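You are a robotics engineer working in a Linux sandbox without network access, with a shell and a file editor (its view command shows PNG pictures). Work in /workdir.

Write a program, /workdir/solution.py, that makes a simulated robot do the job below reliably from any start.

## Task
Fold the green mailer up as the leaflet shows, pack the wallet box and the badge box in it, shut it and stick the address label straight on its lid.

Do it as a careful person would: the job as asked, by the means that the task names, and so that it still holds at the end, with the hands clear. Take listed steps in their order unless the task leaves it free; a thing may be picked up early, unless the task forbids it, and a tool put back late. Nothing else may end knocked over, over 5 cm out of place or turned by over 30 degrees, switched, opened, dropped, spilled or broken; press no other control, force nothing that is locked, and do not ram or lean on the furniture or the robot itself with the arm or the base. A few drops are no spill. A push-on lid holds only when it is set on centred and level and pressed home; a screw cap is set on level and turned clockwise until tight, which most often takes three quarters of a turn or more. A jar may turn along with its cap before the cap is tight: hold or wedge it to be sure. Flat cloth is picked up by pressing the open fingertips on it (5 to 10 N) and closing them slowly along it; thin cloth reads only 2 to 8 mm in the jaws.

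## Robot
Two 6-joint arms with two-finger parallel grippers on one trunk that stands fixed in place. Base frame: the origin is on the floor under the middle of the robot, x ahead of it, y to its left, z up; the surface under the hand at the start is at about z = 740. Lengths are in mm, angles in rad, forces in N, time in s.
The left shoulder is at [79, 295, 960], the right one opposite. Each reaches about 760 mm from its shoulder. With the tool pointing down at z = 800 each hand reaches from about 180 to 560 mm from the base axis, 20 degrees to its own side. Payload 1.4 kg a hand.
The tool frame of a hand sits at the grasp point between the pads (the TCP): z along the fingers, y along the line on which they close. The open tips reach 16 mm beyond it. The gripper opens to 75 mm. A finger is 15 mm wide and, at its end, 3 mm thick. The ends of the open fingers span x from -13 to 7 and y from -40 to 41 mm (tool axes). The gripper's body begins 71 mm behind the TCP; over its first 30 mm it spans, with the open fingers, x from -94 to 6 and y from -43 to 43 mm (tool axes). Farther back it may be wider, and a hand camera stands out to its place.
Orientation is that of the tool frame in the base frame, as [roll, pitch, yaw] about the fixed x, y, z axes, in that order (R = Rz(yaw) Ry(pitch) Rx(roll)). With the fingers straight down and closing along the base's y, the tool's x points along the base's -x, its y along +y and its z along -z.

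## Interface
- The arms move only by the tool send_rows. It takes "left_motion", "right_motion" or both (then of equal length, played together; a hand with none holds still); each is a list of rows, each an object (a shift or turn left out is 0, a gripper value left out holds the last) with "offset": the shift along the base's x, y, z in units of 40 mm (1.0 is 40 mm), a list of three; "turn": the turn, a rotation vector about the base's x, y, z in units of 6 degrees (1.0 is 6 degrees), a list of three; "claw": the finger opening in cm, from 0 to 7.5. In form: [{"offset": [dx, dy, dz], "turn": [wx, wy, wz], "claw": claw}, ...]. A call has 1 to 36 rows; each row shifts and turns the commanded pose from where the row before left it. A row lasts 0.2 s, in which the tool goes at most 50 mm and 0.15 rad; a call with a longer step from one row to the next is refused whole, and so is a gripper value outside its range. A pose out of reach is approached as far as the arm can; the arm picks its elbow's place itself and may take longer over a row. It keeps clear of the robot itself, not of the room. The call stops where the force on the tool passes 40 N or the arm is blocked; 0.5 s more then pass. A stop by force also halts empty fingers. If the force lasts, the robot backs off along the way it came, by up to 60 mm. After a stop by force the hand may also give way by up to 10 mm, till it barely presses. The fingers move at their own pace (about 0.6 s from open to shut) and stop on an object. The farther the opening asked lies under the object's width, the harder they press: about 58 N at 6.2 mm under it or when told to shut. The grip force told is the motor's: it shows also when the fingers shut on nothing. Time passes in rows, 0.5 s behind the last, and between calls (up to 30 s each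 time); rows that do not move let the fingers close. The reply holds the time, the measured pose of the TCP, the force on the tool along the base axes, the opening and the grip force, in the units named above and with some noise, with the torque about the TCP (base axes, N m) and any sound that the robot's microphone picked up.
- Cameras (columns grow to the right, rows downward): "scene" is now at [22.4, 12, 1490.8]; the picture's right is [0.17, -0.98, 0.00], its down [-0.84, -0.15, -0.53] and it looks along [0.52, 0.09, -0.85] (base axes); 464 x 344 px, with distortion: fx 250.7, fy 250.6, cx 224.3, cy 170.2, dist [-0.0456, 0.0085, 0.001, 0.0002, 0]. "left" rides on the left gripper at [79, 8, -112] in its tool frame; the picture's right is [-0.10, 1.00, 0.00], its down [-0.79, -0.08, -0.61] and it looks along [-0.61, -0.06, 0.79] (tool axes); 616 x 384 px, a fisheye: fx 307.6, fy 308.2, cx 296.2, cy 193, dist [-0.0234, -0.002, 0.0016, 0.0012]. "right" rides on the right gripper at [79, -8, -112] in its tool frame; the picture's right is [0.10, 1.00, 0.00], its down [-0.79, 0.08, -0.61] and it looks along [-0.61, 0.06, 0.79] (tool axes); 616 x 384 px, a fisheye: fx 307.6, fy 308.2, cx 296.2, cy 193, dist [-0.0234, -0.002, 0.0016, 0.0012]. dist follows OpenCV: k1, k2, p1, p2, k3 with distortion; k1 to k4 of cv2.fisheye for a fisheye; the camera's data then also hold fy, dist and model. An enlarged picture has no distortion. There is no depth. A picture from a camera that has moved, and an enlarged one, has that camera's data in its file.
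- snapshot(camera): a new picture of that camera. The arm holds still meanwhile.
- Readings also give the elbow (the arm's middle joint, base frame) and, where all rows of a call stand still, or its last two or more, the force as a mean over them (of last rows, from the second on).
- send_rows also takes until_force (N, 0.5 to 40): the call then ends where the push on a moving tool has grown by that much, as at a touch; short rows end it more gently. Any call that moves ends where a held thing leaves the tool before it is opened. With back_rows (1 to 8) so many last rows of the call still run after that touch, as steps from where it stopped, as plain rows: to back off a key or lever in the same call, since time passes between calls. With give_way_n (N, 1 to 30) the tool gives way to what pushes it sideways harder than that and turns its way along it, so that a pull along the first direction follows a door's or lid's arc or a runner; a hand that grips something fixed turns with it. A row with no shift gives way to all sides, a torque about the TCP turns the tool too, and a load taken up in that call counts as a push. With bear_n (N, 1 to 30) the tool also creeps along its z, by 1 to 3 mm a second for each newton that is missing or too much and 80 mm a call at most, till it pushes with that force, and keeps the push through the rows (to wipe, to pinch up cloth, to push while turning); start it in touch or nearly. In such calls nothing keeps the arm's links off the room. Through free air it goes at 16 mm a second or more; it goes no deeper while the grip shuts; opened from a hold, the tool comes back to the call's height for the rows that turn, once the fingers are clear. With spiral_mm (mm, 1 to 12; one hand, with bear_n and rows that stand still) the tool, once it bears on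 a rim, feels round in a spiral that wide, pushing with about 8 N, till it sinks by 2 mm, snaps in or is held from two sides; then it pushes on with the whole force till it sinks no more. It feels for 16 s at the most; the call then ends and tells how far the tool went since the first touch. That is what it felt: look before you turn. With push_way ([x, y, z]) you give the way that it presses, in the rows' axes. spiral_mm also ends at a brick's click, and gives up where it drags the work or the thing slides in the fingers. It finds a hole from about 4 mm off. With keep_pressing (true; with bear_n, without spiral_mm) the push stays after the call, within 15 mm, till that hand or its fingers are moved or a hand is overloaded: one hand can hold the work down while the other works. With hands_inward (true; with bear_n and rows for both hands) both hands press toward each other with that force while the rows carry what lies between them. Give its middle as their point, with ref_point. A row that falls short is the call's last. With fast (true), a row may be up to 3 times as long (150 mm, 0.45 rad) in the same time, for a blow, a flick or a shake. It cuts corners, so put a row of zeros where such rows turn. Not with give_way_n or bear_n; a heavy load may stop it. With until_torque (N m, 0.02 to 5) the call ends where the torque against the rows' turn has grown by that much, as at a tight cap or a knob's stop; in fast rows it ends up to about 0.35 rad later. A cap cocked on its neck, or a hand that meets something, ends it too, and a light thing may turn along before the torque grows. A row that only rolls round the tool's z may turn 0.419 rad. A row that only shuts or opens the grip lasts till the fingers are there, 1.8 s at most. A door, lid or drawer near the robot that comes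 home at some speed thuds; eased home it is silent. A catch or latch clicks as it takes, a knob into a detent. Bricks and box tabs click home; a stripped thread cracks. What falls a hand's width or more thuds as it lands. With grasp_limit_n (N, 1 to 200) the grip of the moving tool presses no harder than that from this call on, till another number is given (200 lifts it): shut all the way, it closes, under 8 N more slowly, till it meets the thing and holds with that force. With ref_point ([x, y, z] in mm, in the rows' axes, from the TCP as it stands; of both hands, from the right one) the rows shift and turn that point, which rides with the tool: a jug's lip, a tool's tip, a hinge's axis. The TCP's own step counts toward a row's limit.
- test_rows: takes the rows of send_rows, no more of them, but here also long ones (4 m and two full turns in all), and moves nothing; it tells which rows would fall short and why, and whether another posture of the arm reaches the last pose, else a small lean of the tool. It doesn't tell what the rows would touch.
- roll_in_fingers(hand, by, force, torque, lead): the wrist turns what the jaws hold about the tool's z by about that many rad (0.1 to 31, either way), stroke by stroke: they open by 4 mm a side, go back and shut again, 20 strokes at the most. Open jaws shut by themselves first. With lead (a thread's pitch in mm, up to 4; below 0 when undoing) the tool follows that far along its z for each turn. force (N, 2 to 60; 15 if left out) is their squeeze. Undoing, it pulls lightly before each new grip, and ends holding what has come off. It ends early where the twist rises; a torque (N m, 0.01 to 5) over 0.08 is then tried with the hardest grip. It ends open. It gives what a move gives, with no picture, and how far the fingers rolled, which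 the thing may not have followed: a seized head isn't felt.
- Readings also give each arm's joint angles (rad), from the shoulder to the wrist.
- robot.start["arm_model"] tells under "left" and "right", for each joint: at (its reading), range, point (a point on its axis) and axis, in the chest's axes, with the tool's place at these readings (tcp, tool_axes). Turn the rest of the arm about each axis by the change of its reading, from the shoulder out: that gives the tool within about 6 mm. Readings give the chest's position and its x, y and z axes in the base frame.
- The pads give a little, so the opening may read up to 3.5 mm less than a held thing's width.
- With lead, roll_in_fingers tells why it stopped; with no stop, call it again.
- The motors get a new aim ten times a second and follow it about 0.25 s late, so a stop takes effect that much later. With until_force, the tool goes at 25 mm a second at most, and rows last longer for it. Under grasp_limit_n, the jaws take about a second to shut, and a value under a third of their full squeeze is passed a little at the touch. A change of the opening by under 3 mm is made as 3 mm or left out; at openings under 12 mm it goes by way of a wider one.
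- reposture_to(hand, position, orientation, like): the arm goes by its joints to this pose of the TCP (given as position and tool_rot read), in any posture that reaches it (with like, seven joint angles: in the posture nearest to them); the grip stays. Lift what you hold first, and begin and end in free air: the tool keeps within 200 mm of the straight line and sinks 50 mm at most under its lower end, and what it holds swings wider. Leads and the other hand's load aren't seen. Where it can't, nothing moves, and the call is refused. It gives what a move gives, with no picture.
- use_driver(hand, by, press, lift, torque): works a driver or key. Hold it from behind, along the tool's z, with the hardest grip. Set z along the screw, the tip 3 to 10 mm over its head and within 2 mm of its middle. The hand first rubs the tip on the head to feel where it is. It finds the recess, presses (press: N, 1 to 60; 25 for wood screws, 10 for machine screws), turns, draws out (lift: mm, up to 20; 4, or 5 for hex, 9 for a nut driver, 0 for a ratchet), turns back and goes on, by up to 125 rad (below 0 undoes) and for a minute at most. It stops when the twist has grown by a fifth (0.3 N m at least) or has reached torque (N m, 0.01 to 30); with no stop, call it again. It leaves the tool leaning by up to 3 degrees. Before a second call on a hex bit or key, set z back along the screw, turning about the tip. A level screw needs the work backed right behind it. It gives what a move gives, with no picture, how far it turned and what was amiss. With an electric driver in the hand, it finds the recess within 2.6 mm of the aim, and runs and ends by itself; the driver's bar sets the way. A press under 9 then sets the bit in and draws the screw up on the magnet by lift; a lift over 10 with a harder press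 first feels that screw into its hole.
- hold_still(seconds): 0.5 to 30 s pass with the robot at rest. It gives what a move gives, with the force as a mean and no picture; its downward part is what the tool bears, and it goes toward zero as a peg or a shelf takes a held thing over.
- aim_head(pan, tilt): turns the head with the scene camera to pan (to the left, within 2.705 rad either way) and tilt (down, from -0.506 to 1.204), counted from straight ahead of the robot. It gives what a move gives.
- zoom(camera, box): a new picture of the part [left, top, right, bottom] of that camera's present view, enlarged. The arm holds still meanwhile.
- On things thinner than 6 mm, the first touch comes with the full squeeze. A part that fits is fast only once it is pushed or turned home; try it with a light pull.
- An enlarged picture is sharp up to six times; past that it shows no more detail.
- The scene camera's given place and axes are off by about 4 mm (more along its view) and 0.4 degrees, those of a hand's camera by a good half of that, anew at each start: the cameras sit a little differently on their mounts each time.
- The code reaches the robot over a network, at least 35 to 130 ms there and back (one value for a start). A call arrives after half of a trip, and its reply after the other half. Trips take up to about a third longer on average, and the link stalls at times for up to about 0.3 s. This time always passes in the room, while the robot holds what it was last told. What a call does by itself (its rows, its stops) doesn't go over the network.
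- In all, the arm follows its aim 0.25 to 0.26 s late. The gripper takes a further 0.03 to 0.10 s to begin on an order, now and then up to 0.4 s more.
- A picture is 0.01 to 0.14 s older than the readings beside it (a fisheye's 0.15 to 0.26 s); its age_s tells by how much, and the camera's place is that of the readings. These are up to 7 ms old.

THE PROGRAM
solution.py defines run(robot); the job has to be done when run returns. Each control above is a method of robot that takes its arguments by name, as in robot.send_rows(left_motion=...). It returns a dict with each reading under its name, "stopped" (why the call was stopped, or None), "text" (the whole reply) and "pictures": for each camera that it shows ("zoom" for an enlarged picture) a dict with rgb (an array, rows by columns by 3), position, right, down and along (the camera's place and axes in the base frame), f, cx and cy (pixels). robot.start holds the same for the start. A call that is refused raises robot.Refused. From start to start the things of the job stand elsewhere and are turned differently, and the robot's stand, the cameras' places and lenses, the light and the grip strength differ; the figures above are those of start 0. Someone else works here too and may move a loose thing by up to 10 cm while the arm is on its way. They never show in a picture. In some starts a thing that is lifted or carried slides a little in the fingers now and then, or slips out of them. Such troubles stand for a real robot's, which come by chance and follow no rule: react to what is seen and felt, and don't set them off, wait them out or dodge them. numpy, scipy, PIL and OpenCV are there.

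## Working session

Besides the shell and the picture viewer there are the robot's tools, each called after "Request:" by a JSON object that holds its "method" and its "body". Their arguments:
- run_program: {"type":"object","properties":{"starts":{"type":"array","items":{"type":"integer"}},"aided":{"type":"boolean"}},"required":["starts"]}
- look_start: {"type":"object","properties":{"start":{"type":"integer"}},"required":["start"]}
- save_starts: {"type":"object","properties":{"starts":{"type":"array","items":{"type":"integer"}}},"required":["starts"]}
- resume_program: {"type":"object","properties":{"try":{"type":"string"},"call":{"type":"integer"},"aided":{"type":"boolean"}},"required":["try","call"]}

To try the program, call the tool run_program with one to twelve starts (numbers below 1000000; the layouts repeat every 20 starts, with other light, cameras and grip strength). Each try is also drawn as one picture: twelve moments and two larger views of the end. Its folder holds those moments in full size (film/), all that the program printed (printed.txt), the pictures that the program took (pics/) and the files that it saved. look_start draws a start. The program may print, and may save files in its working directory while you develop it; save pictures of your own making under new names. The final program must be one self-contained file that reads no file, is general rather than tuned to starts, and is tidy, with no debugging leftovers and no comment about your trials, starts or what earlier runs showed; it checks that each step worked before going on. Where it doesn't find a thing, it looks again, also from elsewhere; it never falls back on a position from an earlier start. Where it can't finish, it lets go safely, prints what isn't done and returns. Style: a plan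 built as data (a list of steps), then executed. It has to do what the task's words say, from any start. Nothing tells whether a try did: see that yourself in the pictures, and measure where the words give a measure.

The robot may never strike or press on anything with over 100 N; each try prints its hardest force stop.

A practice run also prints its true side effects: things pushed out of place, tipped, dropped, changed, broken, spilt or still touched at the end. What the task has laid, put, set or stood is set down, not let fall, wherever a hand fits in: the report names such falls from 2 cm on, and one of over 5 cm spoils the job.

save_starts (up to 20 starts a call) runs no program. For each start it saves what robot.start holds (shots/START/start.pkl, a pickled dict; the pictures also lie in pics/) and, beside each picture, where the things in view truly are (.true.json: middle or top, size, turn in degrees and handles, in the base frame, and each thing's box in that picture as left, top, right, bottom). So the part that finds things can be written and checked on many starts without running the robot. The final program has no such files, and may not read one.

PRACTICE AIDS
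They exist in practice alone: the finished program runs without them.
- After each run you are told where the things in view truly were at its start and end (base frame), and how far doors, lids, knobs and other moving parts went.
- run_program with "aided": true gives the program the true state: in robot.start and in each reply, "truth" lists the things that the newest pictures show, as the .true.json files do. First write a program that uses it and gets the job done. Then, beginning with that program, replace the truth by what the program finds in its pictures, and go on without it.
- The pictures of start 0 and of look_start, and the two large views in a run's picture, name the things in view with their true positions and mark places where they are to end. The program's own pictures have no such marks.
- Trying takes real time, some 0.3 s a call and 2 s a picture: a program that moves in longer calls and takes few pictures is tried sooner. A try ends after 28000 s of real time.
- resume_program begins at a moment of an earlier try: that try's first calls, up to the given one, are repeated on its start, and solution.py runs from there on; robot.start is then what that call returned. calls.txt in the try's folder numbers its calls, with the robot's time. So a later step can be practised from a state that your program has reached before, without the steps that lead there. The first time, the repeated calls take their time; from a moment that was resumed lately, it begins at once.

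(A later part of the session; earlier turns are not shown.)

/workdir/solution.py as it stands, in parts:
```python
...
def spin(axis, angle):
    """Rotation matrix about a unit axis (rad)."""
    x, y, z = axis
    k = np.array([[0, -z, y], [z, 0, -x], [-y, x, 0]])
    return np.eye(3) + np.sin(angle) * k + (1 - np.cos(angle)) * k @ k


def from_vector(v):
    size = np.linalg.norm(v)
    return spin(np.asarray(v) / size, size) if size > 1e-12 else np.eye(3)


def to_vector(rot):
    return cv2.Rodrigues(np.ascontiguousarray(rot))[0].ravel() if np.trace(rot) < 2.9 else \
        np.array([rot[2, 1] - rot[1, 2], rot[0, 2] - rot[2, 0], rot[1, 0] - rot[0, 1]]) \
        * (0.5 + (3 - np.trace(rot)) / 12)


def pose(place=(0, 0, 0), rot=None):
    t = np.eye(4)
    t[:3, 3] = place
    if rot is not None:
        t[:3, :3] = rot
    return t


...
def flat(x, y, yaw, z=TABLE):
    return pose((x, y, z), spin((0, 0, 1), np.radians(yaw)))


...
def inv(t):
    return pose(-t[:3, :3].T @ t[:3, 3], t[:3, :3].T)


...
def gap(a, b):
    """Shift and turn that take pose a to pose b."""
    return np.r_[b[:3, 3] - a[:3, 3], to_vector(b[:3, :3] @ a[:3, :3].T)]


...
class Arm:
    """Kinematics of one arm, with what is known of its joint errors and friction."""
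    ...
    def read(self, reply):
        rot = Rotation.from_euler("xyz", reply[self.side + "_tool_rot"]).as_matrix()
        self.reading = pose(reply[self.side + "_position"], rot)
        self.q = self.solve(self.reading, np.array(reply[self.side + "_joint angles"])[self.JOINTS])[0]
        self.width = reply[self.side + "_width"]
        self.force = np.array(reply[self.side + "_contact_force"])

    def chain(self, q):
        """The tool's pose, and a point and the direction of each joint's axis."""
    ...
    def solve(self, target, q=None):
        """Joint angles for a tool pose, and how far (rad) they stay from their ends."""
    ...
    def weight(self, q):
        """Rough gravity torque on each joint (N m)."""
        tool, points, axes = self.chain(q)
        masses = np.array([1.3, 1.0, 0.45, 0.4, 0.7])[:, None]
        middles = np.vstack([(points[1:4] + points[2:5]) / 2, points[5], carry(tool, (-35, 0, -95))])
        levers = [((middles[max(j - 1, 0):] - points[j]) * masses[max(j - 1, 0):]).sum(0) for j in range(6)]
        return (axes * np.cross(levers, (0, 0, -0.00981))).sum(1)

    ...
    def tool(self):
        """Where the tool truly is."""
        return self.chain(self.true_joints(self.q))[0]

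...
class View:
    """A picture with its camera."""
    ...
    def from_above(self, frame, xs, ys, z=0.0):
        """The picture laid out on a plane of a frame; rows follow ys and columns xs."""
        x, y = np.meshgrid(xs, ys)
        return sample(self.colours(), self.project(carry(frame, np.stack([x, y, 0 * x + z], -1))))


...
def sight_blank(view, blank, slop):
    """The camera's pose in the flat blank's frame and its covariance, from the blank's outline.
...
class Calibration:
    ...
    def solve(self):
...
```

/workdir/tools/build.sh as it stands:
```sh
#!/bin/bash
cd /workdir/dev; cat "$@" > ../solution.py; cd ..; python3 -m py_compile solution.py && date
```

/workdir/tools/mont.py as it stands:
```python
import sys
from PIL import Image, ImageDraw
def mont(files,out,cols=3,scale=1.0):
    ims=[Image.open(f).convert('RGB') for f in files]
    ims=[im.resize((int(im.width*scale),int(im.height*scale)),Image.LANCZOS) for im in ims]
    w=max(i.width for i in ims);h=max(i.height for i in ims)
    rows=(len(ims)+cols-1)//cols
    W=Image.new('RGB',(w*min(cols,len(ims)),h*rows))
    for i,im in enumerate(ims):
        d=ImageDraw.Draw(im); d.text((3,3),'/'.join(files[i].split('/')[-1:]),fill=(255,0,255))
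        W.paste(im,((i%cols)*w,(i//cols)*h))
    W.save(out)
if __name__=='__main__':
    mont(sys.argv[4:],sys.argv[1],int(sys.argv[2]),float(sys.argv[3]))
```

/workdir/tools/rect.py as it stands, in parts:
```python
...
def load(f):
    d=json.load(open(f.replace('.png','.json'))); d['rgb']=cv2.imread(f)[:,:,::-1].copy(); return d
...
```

```bash
cd /workdir; grep -v tour runs/008_start14/log.txt; tail -5 runs/008_start14/printed.txt;  python3 tools/mont.py /tmp/m.png 3 1.2 runs/008_start14/finger?.png runs/008_start14/tip?.png
```

```text
[404.  54. 740.] -87.0  M=[406.0, 57.0, 741.0] -88.0 t0 0.18349137999999993
[403.5  52.3 740. ] -88.02519076542752 [[ -0.  403.5]
 [  0.   52.3]
 [  1.  739.9]]
True innov [-2.7 -9.5 -2.3 -1.8 -2.4  0.2] blank [407.9  50.3 740. ] -88.0 [ 1.1 -1.7  1.1 -2.7  0.   1.4] [ 0.5 -0.1  0.1] 0.6
True innov [ 1.7  0.3 -1.1 -0.7 -0.3 -0. ] blank [408.5  50.8 740. ] -88.1 [ 1.  -1.6  1.  -2.8 -0.3  1.1] [0.9 0.4 0.2] 0.9
True innov [ 3.3  1.5 -2.1 -0.2  0.4 -0. ] blank [411.6  52.6 740. ] -88.2 [ 0.5 -1.3  0.8 -2.9 -0.4  0.5] [ 0.3  0.4 -0.1] 1.0
True innov [ 1.5 -0.8 -0.3  0.4  0.1 -0.2] blank [412.  53. 740.] -88.2 [ 0.4 -1.   0.2 -2.4 -0.4  0.3] [ 0.6 -0.4  0.7] 1.2
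True innov [ 0.4  1.9  0.9 -0.2 -0.2  0. ] blank [413.8  53.4 740. ] -88.3 [ 0.3 -0.8 -0.2 -2.2 -0.4  0.1] [0.5 0.2 1.1] 1.3
True innov [ 0.3  0.1 -0.  -0.  -0.   0.3] blank [413.9  53.7 740. ] -88.3 [ 0.2 -0.8 -0.1 -2.3 -0.4  0.1] [0.5 0.2 1.1] 1.5
True innov [-0.4  0.3 -0.1  0.3  0.  -0.2] blank [414.   54.3 740. ] -88.3 [ 0.2 -0.8 -0.  -2.3 -0.4  0. ] [0.5 0.1 1.1] 1.7
[19] park l tip [287.8 408.8 946.5] miss [2.2 1.2 3.5] push [0.1 0.1 2. ] w0  M=[406.0, 57.0, 741.0] -88.0 t0
lag [[0.3 0.9 0.6 0.8 0.6 0.5]
 [0.2 0.7 0.6 0.7 0.6 0.5]]
True innov [ 19.  -18.9   5.9  -1.2   2.    3.1] blank [410.8  50.5 740. ] -88.8 [-2.4  0.3 -1.9  3.2 -0.8 -5.5] [-1.5 -0.4 -0.4] 2.2
True innov [ 0.8  1.3  0.9 -0.1  0.1  0.1] blank [410.4  50.  740. ] -88.9 [-2.4  0.2 -1.7  3.2 -0.8 -5.5] [-1.4 -0.9 -0.4] 2.6
True innov [-1.9  1.5 -1.8  0.   0.1  0. ] blank [410.1  49.9 740. ] -88.9 [-2.3  0.5 -1.8  3.2 -0.8 -5.3] [-0.5 -0.8 -0.6] 2.8
True innov [-0.3  2.2  2.1 -0.1 -0.1 -0.3] blank [408.6  48.3 740. ] -89.1 [-2.3  0.2 -1.2  2.9 -0.8 -5.1] [ 0.2 -0.2 -0.5] 3.0
True innov [ 0.6 -0.2 -1.5  0.1  0.2  0.3] blank [408.4  48.5 740. ] -89.2 [-2.2  0.4 -1.4  3.1 -0.8 -5.1] [ 0.4 -0.4 -0.1] 3.3
[30] park r tip [ 290.5 -409.3  949.9] miss [-0.5 -0.7  0.1] push [-0.2 -0.2  0. ] w0  M=[406.0, 57.0, 741.0] -88.0 t0
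lag [[0.4 1.  0.9 0.9 0.6 0.4]
 [0.3 0.9 0.8 0.7 0.5 0.4]]
scene [ 4.8  0.4  0.3  0.3  0.1 -1.1]
saved cal at call 30
(array([ 0.3,  1. ,  2.1, -1.2,  0.3,  2.2]), np.float64(-0.18548038955467927))
[31]  r tip [389.4 -27.5 854.7] miss [10.6 12.2  0.5] push [0.2 0.5 0.4] w0  M=[406.0, 57.0, 741.0] -88.0 t0
[34]  r tip [386.9 -16.2 845.3] miss [13.1  0.9 10. ] push [ 0.1 -0.5  0.3] w0  M=[407.0, 59.0, 742.0] -88.0 t0
(array([ 0.3,  1. ,  2.1, -1.2,  0.3,  2.2]), np.float64(-0.18548038955467927))
[38]  r tip [387.3 -16.2 845.7] miss [12.7  0.9  9.5] push [ 0.  -0.5  0.1] w75  M=[407.0, 59.0, 742.0] -88.0 t0
[41]  r tip [389.8 -16.3 847.3] miss [10.2  1.   7.9] push [ 0.  -0.7  0. ] w75  M=[407.0, 59.0, 742.0] -88.0 t0
(array([ 0.3,  0.8,  2.1, -1. ,  0.3,  0.7]), np.float64(0.2579958633221195))
[45]  r tip [398.8 -15.9 852.5] miss [1.2 0.6 2.7] push [0.1 0.4 0.1] w0  M=[407.0, 59.0, 742.0] -88.0 t0
[46]  r tip [398.9 -14.8 855.3] miss [ 1.1 -0.4 -0. ] push [0.1 0.3 0.2] w0  M=[407.0, 59.0, 742.0] -88.0 t0
```

View /tmp/m.png

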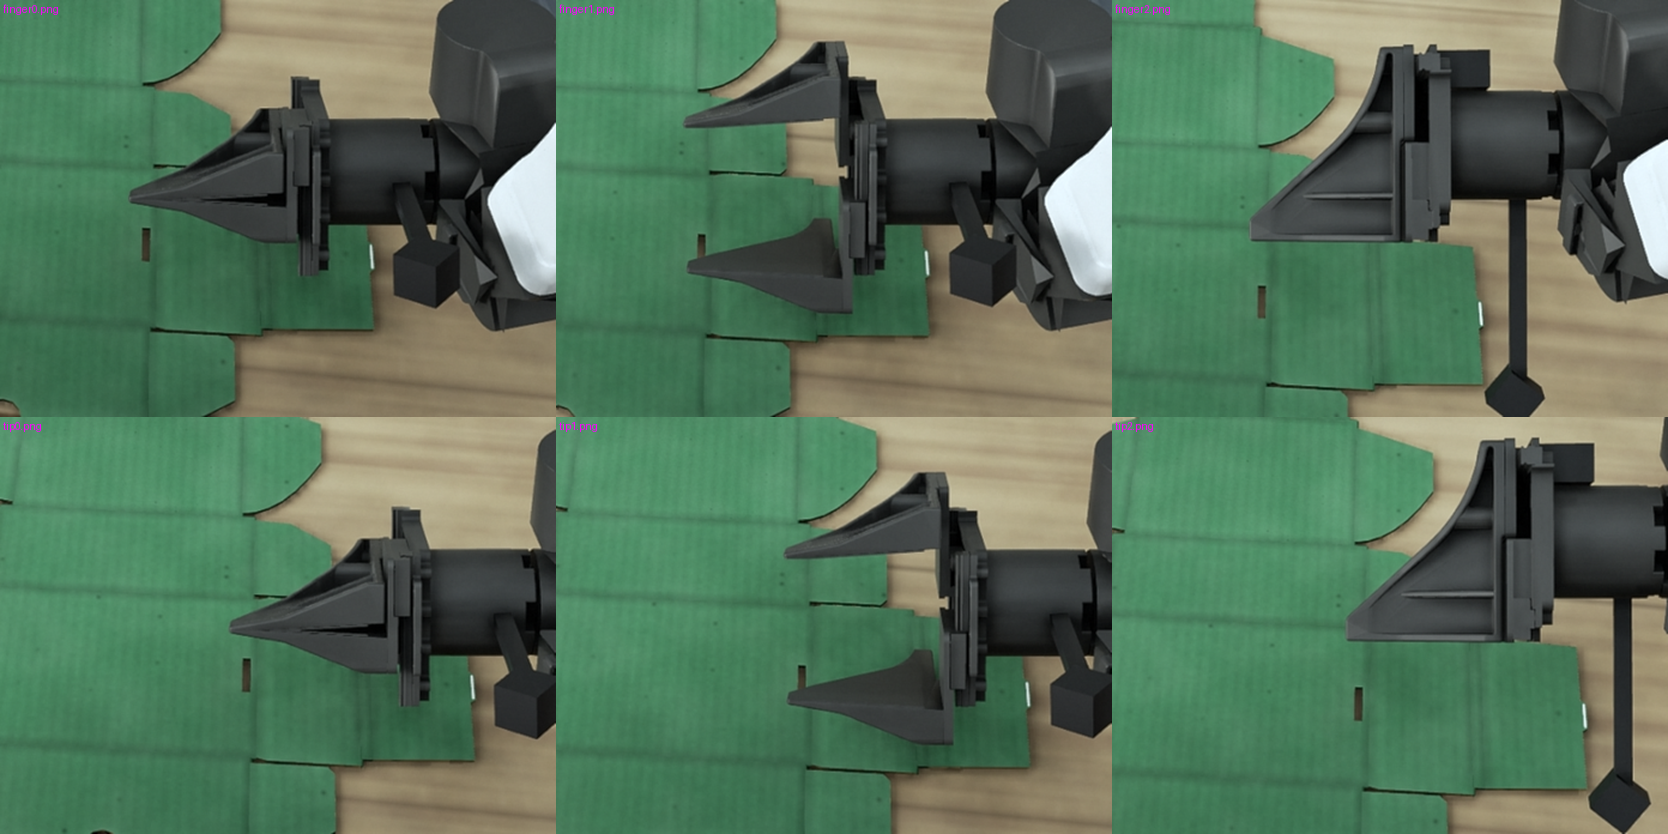

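```bash
cd /workdir; cat > tools/env.py <<'E'
import os,sys,pickle,json,time
_cwd=os.getcwd(); os.chdir('/tmp')
exec(open('/workdir/solution.py').read())
os.chdir(_cwd)
def loadview(f):
    v=View.__new__(View); v.__dict__.update(pickle.load(open(f,'rb'))); return v
def picview(f):
    d=json.load(open(f.replace('.png','.json'))); d['rgb']=cv2.imread(f)[:,:,::-1].copy(); return View(d)
E
cat > /tmp/t.py <<'E'
exec(open('/workdir/tools/env.py').read())
S=4; ims=[]
for f,fr in (('finger2',pose(rot=np.array([[0,0,1],[1,0,0],[0,1,0.]]).T[:, [2,0,1]] if 0 else np.array([[0,1,0],[0,0,1],[1,0,0.]]))),('tip0',pose((5,0,0),np.array([[0,0,-1],[0,1,0],[1,0,0.]])))):
    v=loadview(f'runs/008_start14/{f}.view')
    xs=np.arange(-190,30,1/S); ys=np.arange(-105,105,1/S)
    im=np.nan_to_num(v.from_above(v.tool@fr,xs,ys)).astype('u1')[:,:,::-1].copy()
    im=(255*(im/255.)**.6).astype('u1')
    for x in range(-180,30,20): cv2.line(im,((x+190)*S,0),((x+190)*S,999),(0,0,255) ,1); cv2.putText(im,str(x),((x+190)*S+2,12),0,.4,(255,0,0))
    for y in range(-100,105,20): cv2.line(im,(0,(y+105)*S),(999,(y+105)*S),(0,0,255),1); cv2.putText(im,str(y),(2,(y+105)*S-2),0,.4,(255,0,0))
    ims.append(im)
cv2.imwrite('/tmp/m.png',np.hstack(ims))
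E
python3 /tmp/t.py
cat > tools/calgls.py <<'E'
exec(open('/workdir/tools/env.py').read())
np.set_printoptions(precision=2)
sets=[]
for run in ('005_start14','005_start18'):
    D=pickle.load(open(f'/workdir/runs/{run}/cal.pkl','rb')); m=D['m']; B=flat(*m['centre'][:2],m['yaw'])
    rows=[];prev={}
    cache=f'/tmp/{run}.sight'
    if os.path.exists(cache): S=pickle.load(open(cache,'rb'))
    else:
        S=[sight_blank(View(d['pic']),B,8) for d in D['data']]; pickle.dump(S,open(cache,'wb'))
    for d,s in zip(D['data'],S):
        h=d['h']; a=Arm(D['start'],h); a.read(d['last']); q=a.q
        pc=prev.get(h); prev[h]=d['cmd']
        if s is None or pc is None: continue
        p,R=d['cmd']; t=.9; qc=a.solve(pose(p,R),q)[0]; qb=a.solve(pose(pc[0]+t*(p-pc[0]),from_vector(t*to_vector(R@pc[1].T))@pc[1]),q)[0]
        dr=np.clip((qc-qb)/.005,-1,1)
        T,pts,ax=a.chain(q); C=T@a.mount; c=C[:3,3]; g=a.weight(q)
        y=gap(C,B@s[0]); Rb=np.kron(np.eye(2),B[:3,:3]); cov=Rb@s[1]@Rb.T
        tw=lambda axis,p: np.r_[np.cross(axis,c-p),axis]
        J=np.array([tw(ax[j],pts[j]) for j in range(6)]).T*np.pi/180
        G={}
        G['off']=J
        G['sag']=(J*g)[:,1:5]; G['play']=-J*dr; G['gplay']=(J*np.tanh(g/.1))[:,1:]
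        G['mountp']=np.vstack([T[:3,:3],np.zeros((3,3))]); G['mountr']=np.vstack([np.zeros((3,3)),T[:3,:3]])*np.pi/180
        G['scale']=J*(q-[.3,.3,1.8,.7,1.57,0])
        # link frames
        rots=[np.eye(3)]
        for j in range(6): rots.append(rots[-1]@spin(a.axes[j],q[j]-a.zero[j]))
        G['basep']=np.vstack([np.eye(3),np.zeros((3,3))]); G['baser']=np.array([tw(e,pts[0]) for e in np.eye(3)[:2]]).T*np.pi/180
        G['linkp']=np.hstack([np.vstack([r,np.zeros((3,3))]) for r in rots[1:6]])
        G['linkr']=np.hstack([np.array([tw(r@e,pts[j+1]) for e in np.eye(3)]).T for j,r in enumerate(rots[1:6])])*np.pi/180
        G['sin']=np.hstack([J*np.sin(q),J*np.cos(q)]); G['sin2']=np.hstack([J*np.sin(2*q),J*np.cos(2*q)])
        bl=-np.array([np.r_[1,0,0,0,0,0]*.3,np.r_[0,1,0,0,0,0]*.3,np.r_[0,0,1,0,0,0]*.5,tw(np.array([0,0,1.]),B[:3,3])*np.radians(.3)]).T
        rows.append((h,y,cov,J,G,bl))
    sets.append(rows)
pickle.dump(sets,open('/tmp/sets.pkl','wb'))
names=list(sets[0][0][4]); from scipy.optimize import minimize; from scipy.linalg import block_diag
pre=[]
for rows in sets:
    y=np.concatenate([r[1] for r in rows]); K={}
    for n in names:
        A=np.vstack([np.hstack([r[4][n]*(r[0]=='left'),r[4][n]*(r[0]=='right')]) for r in rows]); K[n]=A@A.T
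    Bm=np.vstack([r[5] for r in rows])
    K['pix']=block_diag(*[r[2] for r in rows])
    for j in range(6): K[f'w{j}']=block_diag(*[np.outer(r[3][:,j],r[3][:,j]) for r in rows])
    pre.append((y,K,Bm@Bm.T))
keys=list(pre[0][1])
def nll(l):
    t=0;gr=np.zeros(len(l))
    for y,K,K0 in pre:
        C=K0+sum(np.exp(2*v)*K[k] for k,v in zip(keys,l)); Ci=np.linalg.inv(C); a=Ci@y
        t+=.5*y@a+.5*np.linalg.slogdet(C)[1]
        gr+=[np.exp(2*v)*((Ci*K[k]).sum()-a@K[k]@a) for k,v in zip(keys,l)]
    return t,gr
r=minimize(nll,np.full(len(keys),-1.),jac=True,method='L-BFGS-B',bounds=[(-6,3)]*len(keys))
print(r.fun,{k:round(float(np.exp(v)),2) for k,v in zip(keys,r.x)})
for rows,(y,K,K0) in zip(sets,pre):
    C=K0+sum(np.exp(2*v)*K[k] for k,v in zip(keys,r.x)); a=np.linalg.solve(C,y)
    for n,v in zip(keys,r.x):
        if n in names and np.exp(v)>.04:
            A=np.vstack([np.hstack([q[4][n]*(q[0]=='left'),q[4][n]*(q[0]=='right')]) for q in rows]); print(n,(np.exp(2*v)*A.T@a).round(2))
E
python3 tools/calgls.py
```

```text
-1038.6126858691441 {'off': 1.66, 'sag': 0.04, 'play': 0.21, 'gplay': 0.23, 'mountp': 0.68, 'mountr': 0.12, 'scale': 0.0, 'basep': 4.07, 'baser': 0.43, 'linkp': 0.62, 'linkr': 0.08, 'sin': 0.0, 'sin2': 0.1, 'pix': 0.84, 'w0': 0.09, 'w1': 0.1, 'w2': 0.0, 'w3': 0.17, 'w4': 0.12, 'w5': 0.18}
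off [ 0.27  0.44  0.18 -2.81 -0.86  0.1  -0.83 -0.12 -0.28  2.77 -1.18 -4.65]
sag [-0.01  0.    0.01  0.    0.06  0.02  0.01  0.  ]
play [0.19 0.1  0.16 0.13 0.16 0.28 0.17 0.12 0.08 0.14 0.09 0.25]
gplay [ 0.01  0.    0.35  0.13  0.22 -0.   -0.01  0.23  0.16 -0.02]
mountp [-0.01 -0.73  0.31  0.14 -0.61 -0.22]
mountr [-0.2   0.08  0.05 -0.08 -0.03  0.02]
basep [-6.71  3.91  1.52  9.26  2.94 -1.75]
baser [ 0.02 -0.45 -0.33 -0.14]
linkp [-0.14 -0.46  0.04  0.14 -0.19 -0.58 -0.07 -0.39 -0.09  0.03 -0.29  0.29 -0.14 -0.12 -0.25 -0.39 -0.36 -0.04 -0.11 -0.1  -0.52 -0.48 -0.45  0.14 -0.14 -0.13  0.61  0.1  -0.36  0.18]
linkr [ 0.03  0.03  0.    0.04  0.04  0.05  0.   -0.01  0.08  0.   -0.01 -0.01 -0.02  0.02  0.    0.02  0.02 -0.    0.02  0.02  0.01  0.03  0.03  0.02 -0.    0.01 -0.    0.02 -0.02  0.01]
sin2 [-0.07 -0.    0.04 -0.06  0.04 -0.07 -0.05  0.02  0.01  0.03  0.04 -0.05 -0.07 -0.02  0.06 -0.04  0.05 -0.03  0.1  -0.14  0.22  0.03  0.03  0.04]
off [ 0.53  0.44  0.12 -1.8   0.77 -2.67 -0.48  0.68 -0.01  0.45 -1.2   3.15]
sag [ 0.01  0.    0.    0.   -0.   -0.   -0.    0.  ]
play [0.22 0.04 0.03 0.12 0.14 0.16 0.34 0.25 0.3  0.23 0.26 0.37]
gplay [ 0.01  0.    0.24  0.05  0.01  0.01 -0.    0.32  0.15  0.12]
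mountp [-1.06  0.21  0.02 -1.27 -0.1  -0.04]
mountr [-0.21 -0.01 -0.    0.03 -0.1   0.03]
basep [-2.18 -0.61  1.38  2.37 -1.57 -0.93]
baser [ 0.26 -0.73 -0.21 -0.63]
linkp [-0.57 -0.06  0.03 -0.09 -0.17 -0.33 -0.47 -0.08 -0.08 -0.37 -0.1   0.2  -0.3   0.2  -0.02  0.02 -0.42 -0.02  0.19 -0.26 -0.2  -0.28 -0.71  0.06  0.1  -0.34  0.34 -0.   -0.23  0.03]
linkr [-0.02  0.01 -0.    0.01 -0.   -0.02 -0.04  0.01 -0.   -0.   -0.01 -0.02 -0.   -0.02 -0.01 -0.04 -0.03  0.   -0.01 -0.01  0.1  -0.03 -0.03 -0.07  0.    0.    0.    0.01 -0.   -0.01]
sin2 [ 0.07  0.04 -0.05 -0.01  0.04 -0.04 -0.02  0.02 -0.05  0.04  0.06 -0.01  0.02  0.02  0.1   0.04  0.03 -0.07  0.11  0.07  0.09  0.05  0.01 -0.07]
```

View /tmp/m.png

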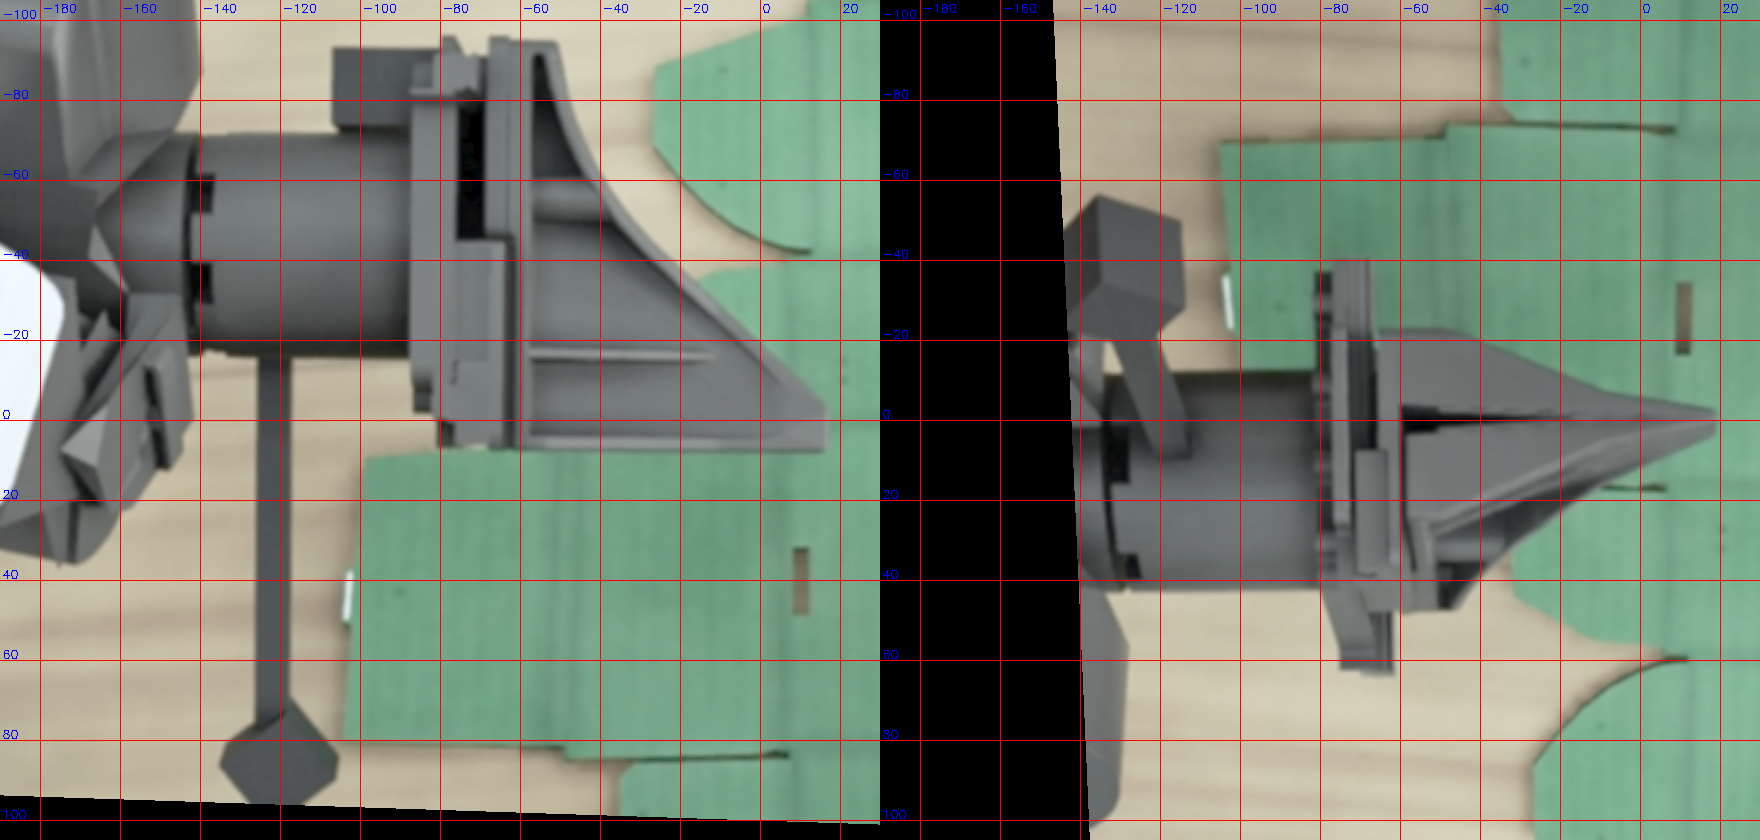

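```bash
cd /workdir
cat > /tmp/t.py <<'E'
exec(open('/workdir/tools/env.py').read())
ims=[]
for s in range(20):
    v=View(pickle.load(open(f'shots/{s}/start.pkl','rb'))['pictures']['scene'])
    ys=np.arange(650,-650,-3.); xs=np.arange(1000,80,-3.)
    im=np.nan_to_num(v.from_above(pose((0,0,740)),xs,ys)).astype('u1').transpose(1,0,2)[:,:,::-1].copy()
    for x in range(200,1000,200): cv2.line(im,(0,(1000-x)//3),(999,(1000-x)//3),(0,0,255),1); cv2.putText(im,str(x),(0,(1000-x)//3),0,.4,(255,255,0))
    cv2.line(im,(217,0),(217,400),(0,0,255),1); cv2.putText(im,str(s),(0,20),0,.7,(255,0,255),2)
    ims.append(im)
cv2.imwrite('/tmp/m.png',np.vstack([np.hstack(ims[i:i+4]) for i in range(0,20,4)]))
E
python3 /tmp/t.py
```

```text
(no output)
```

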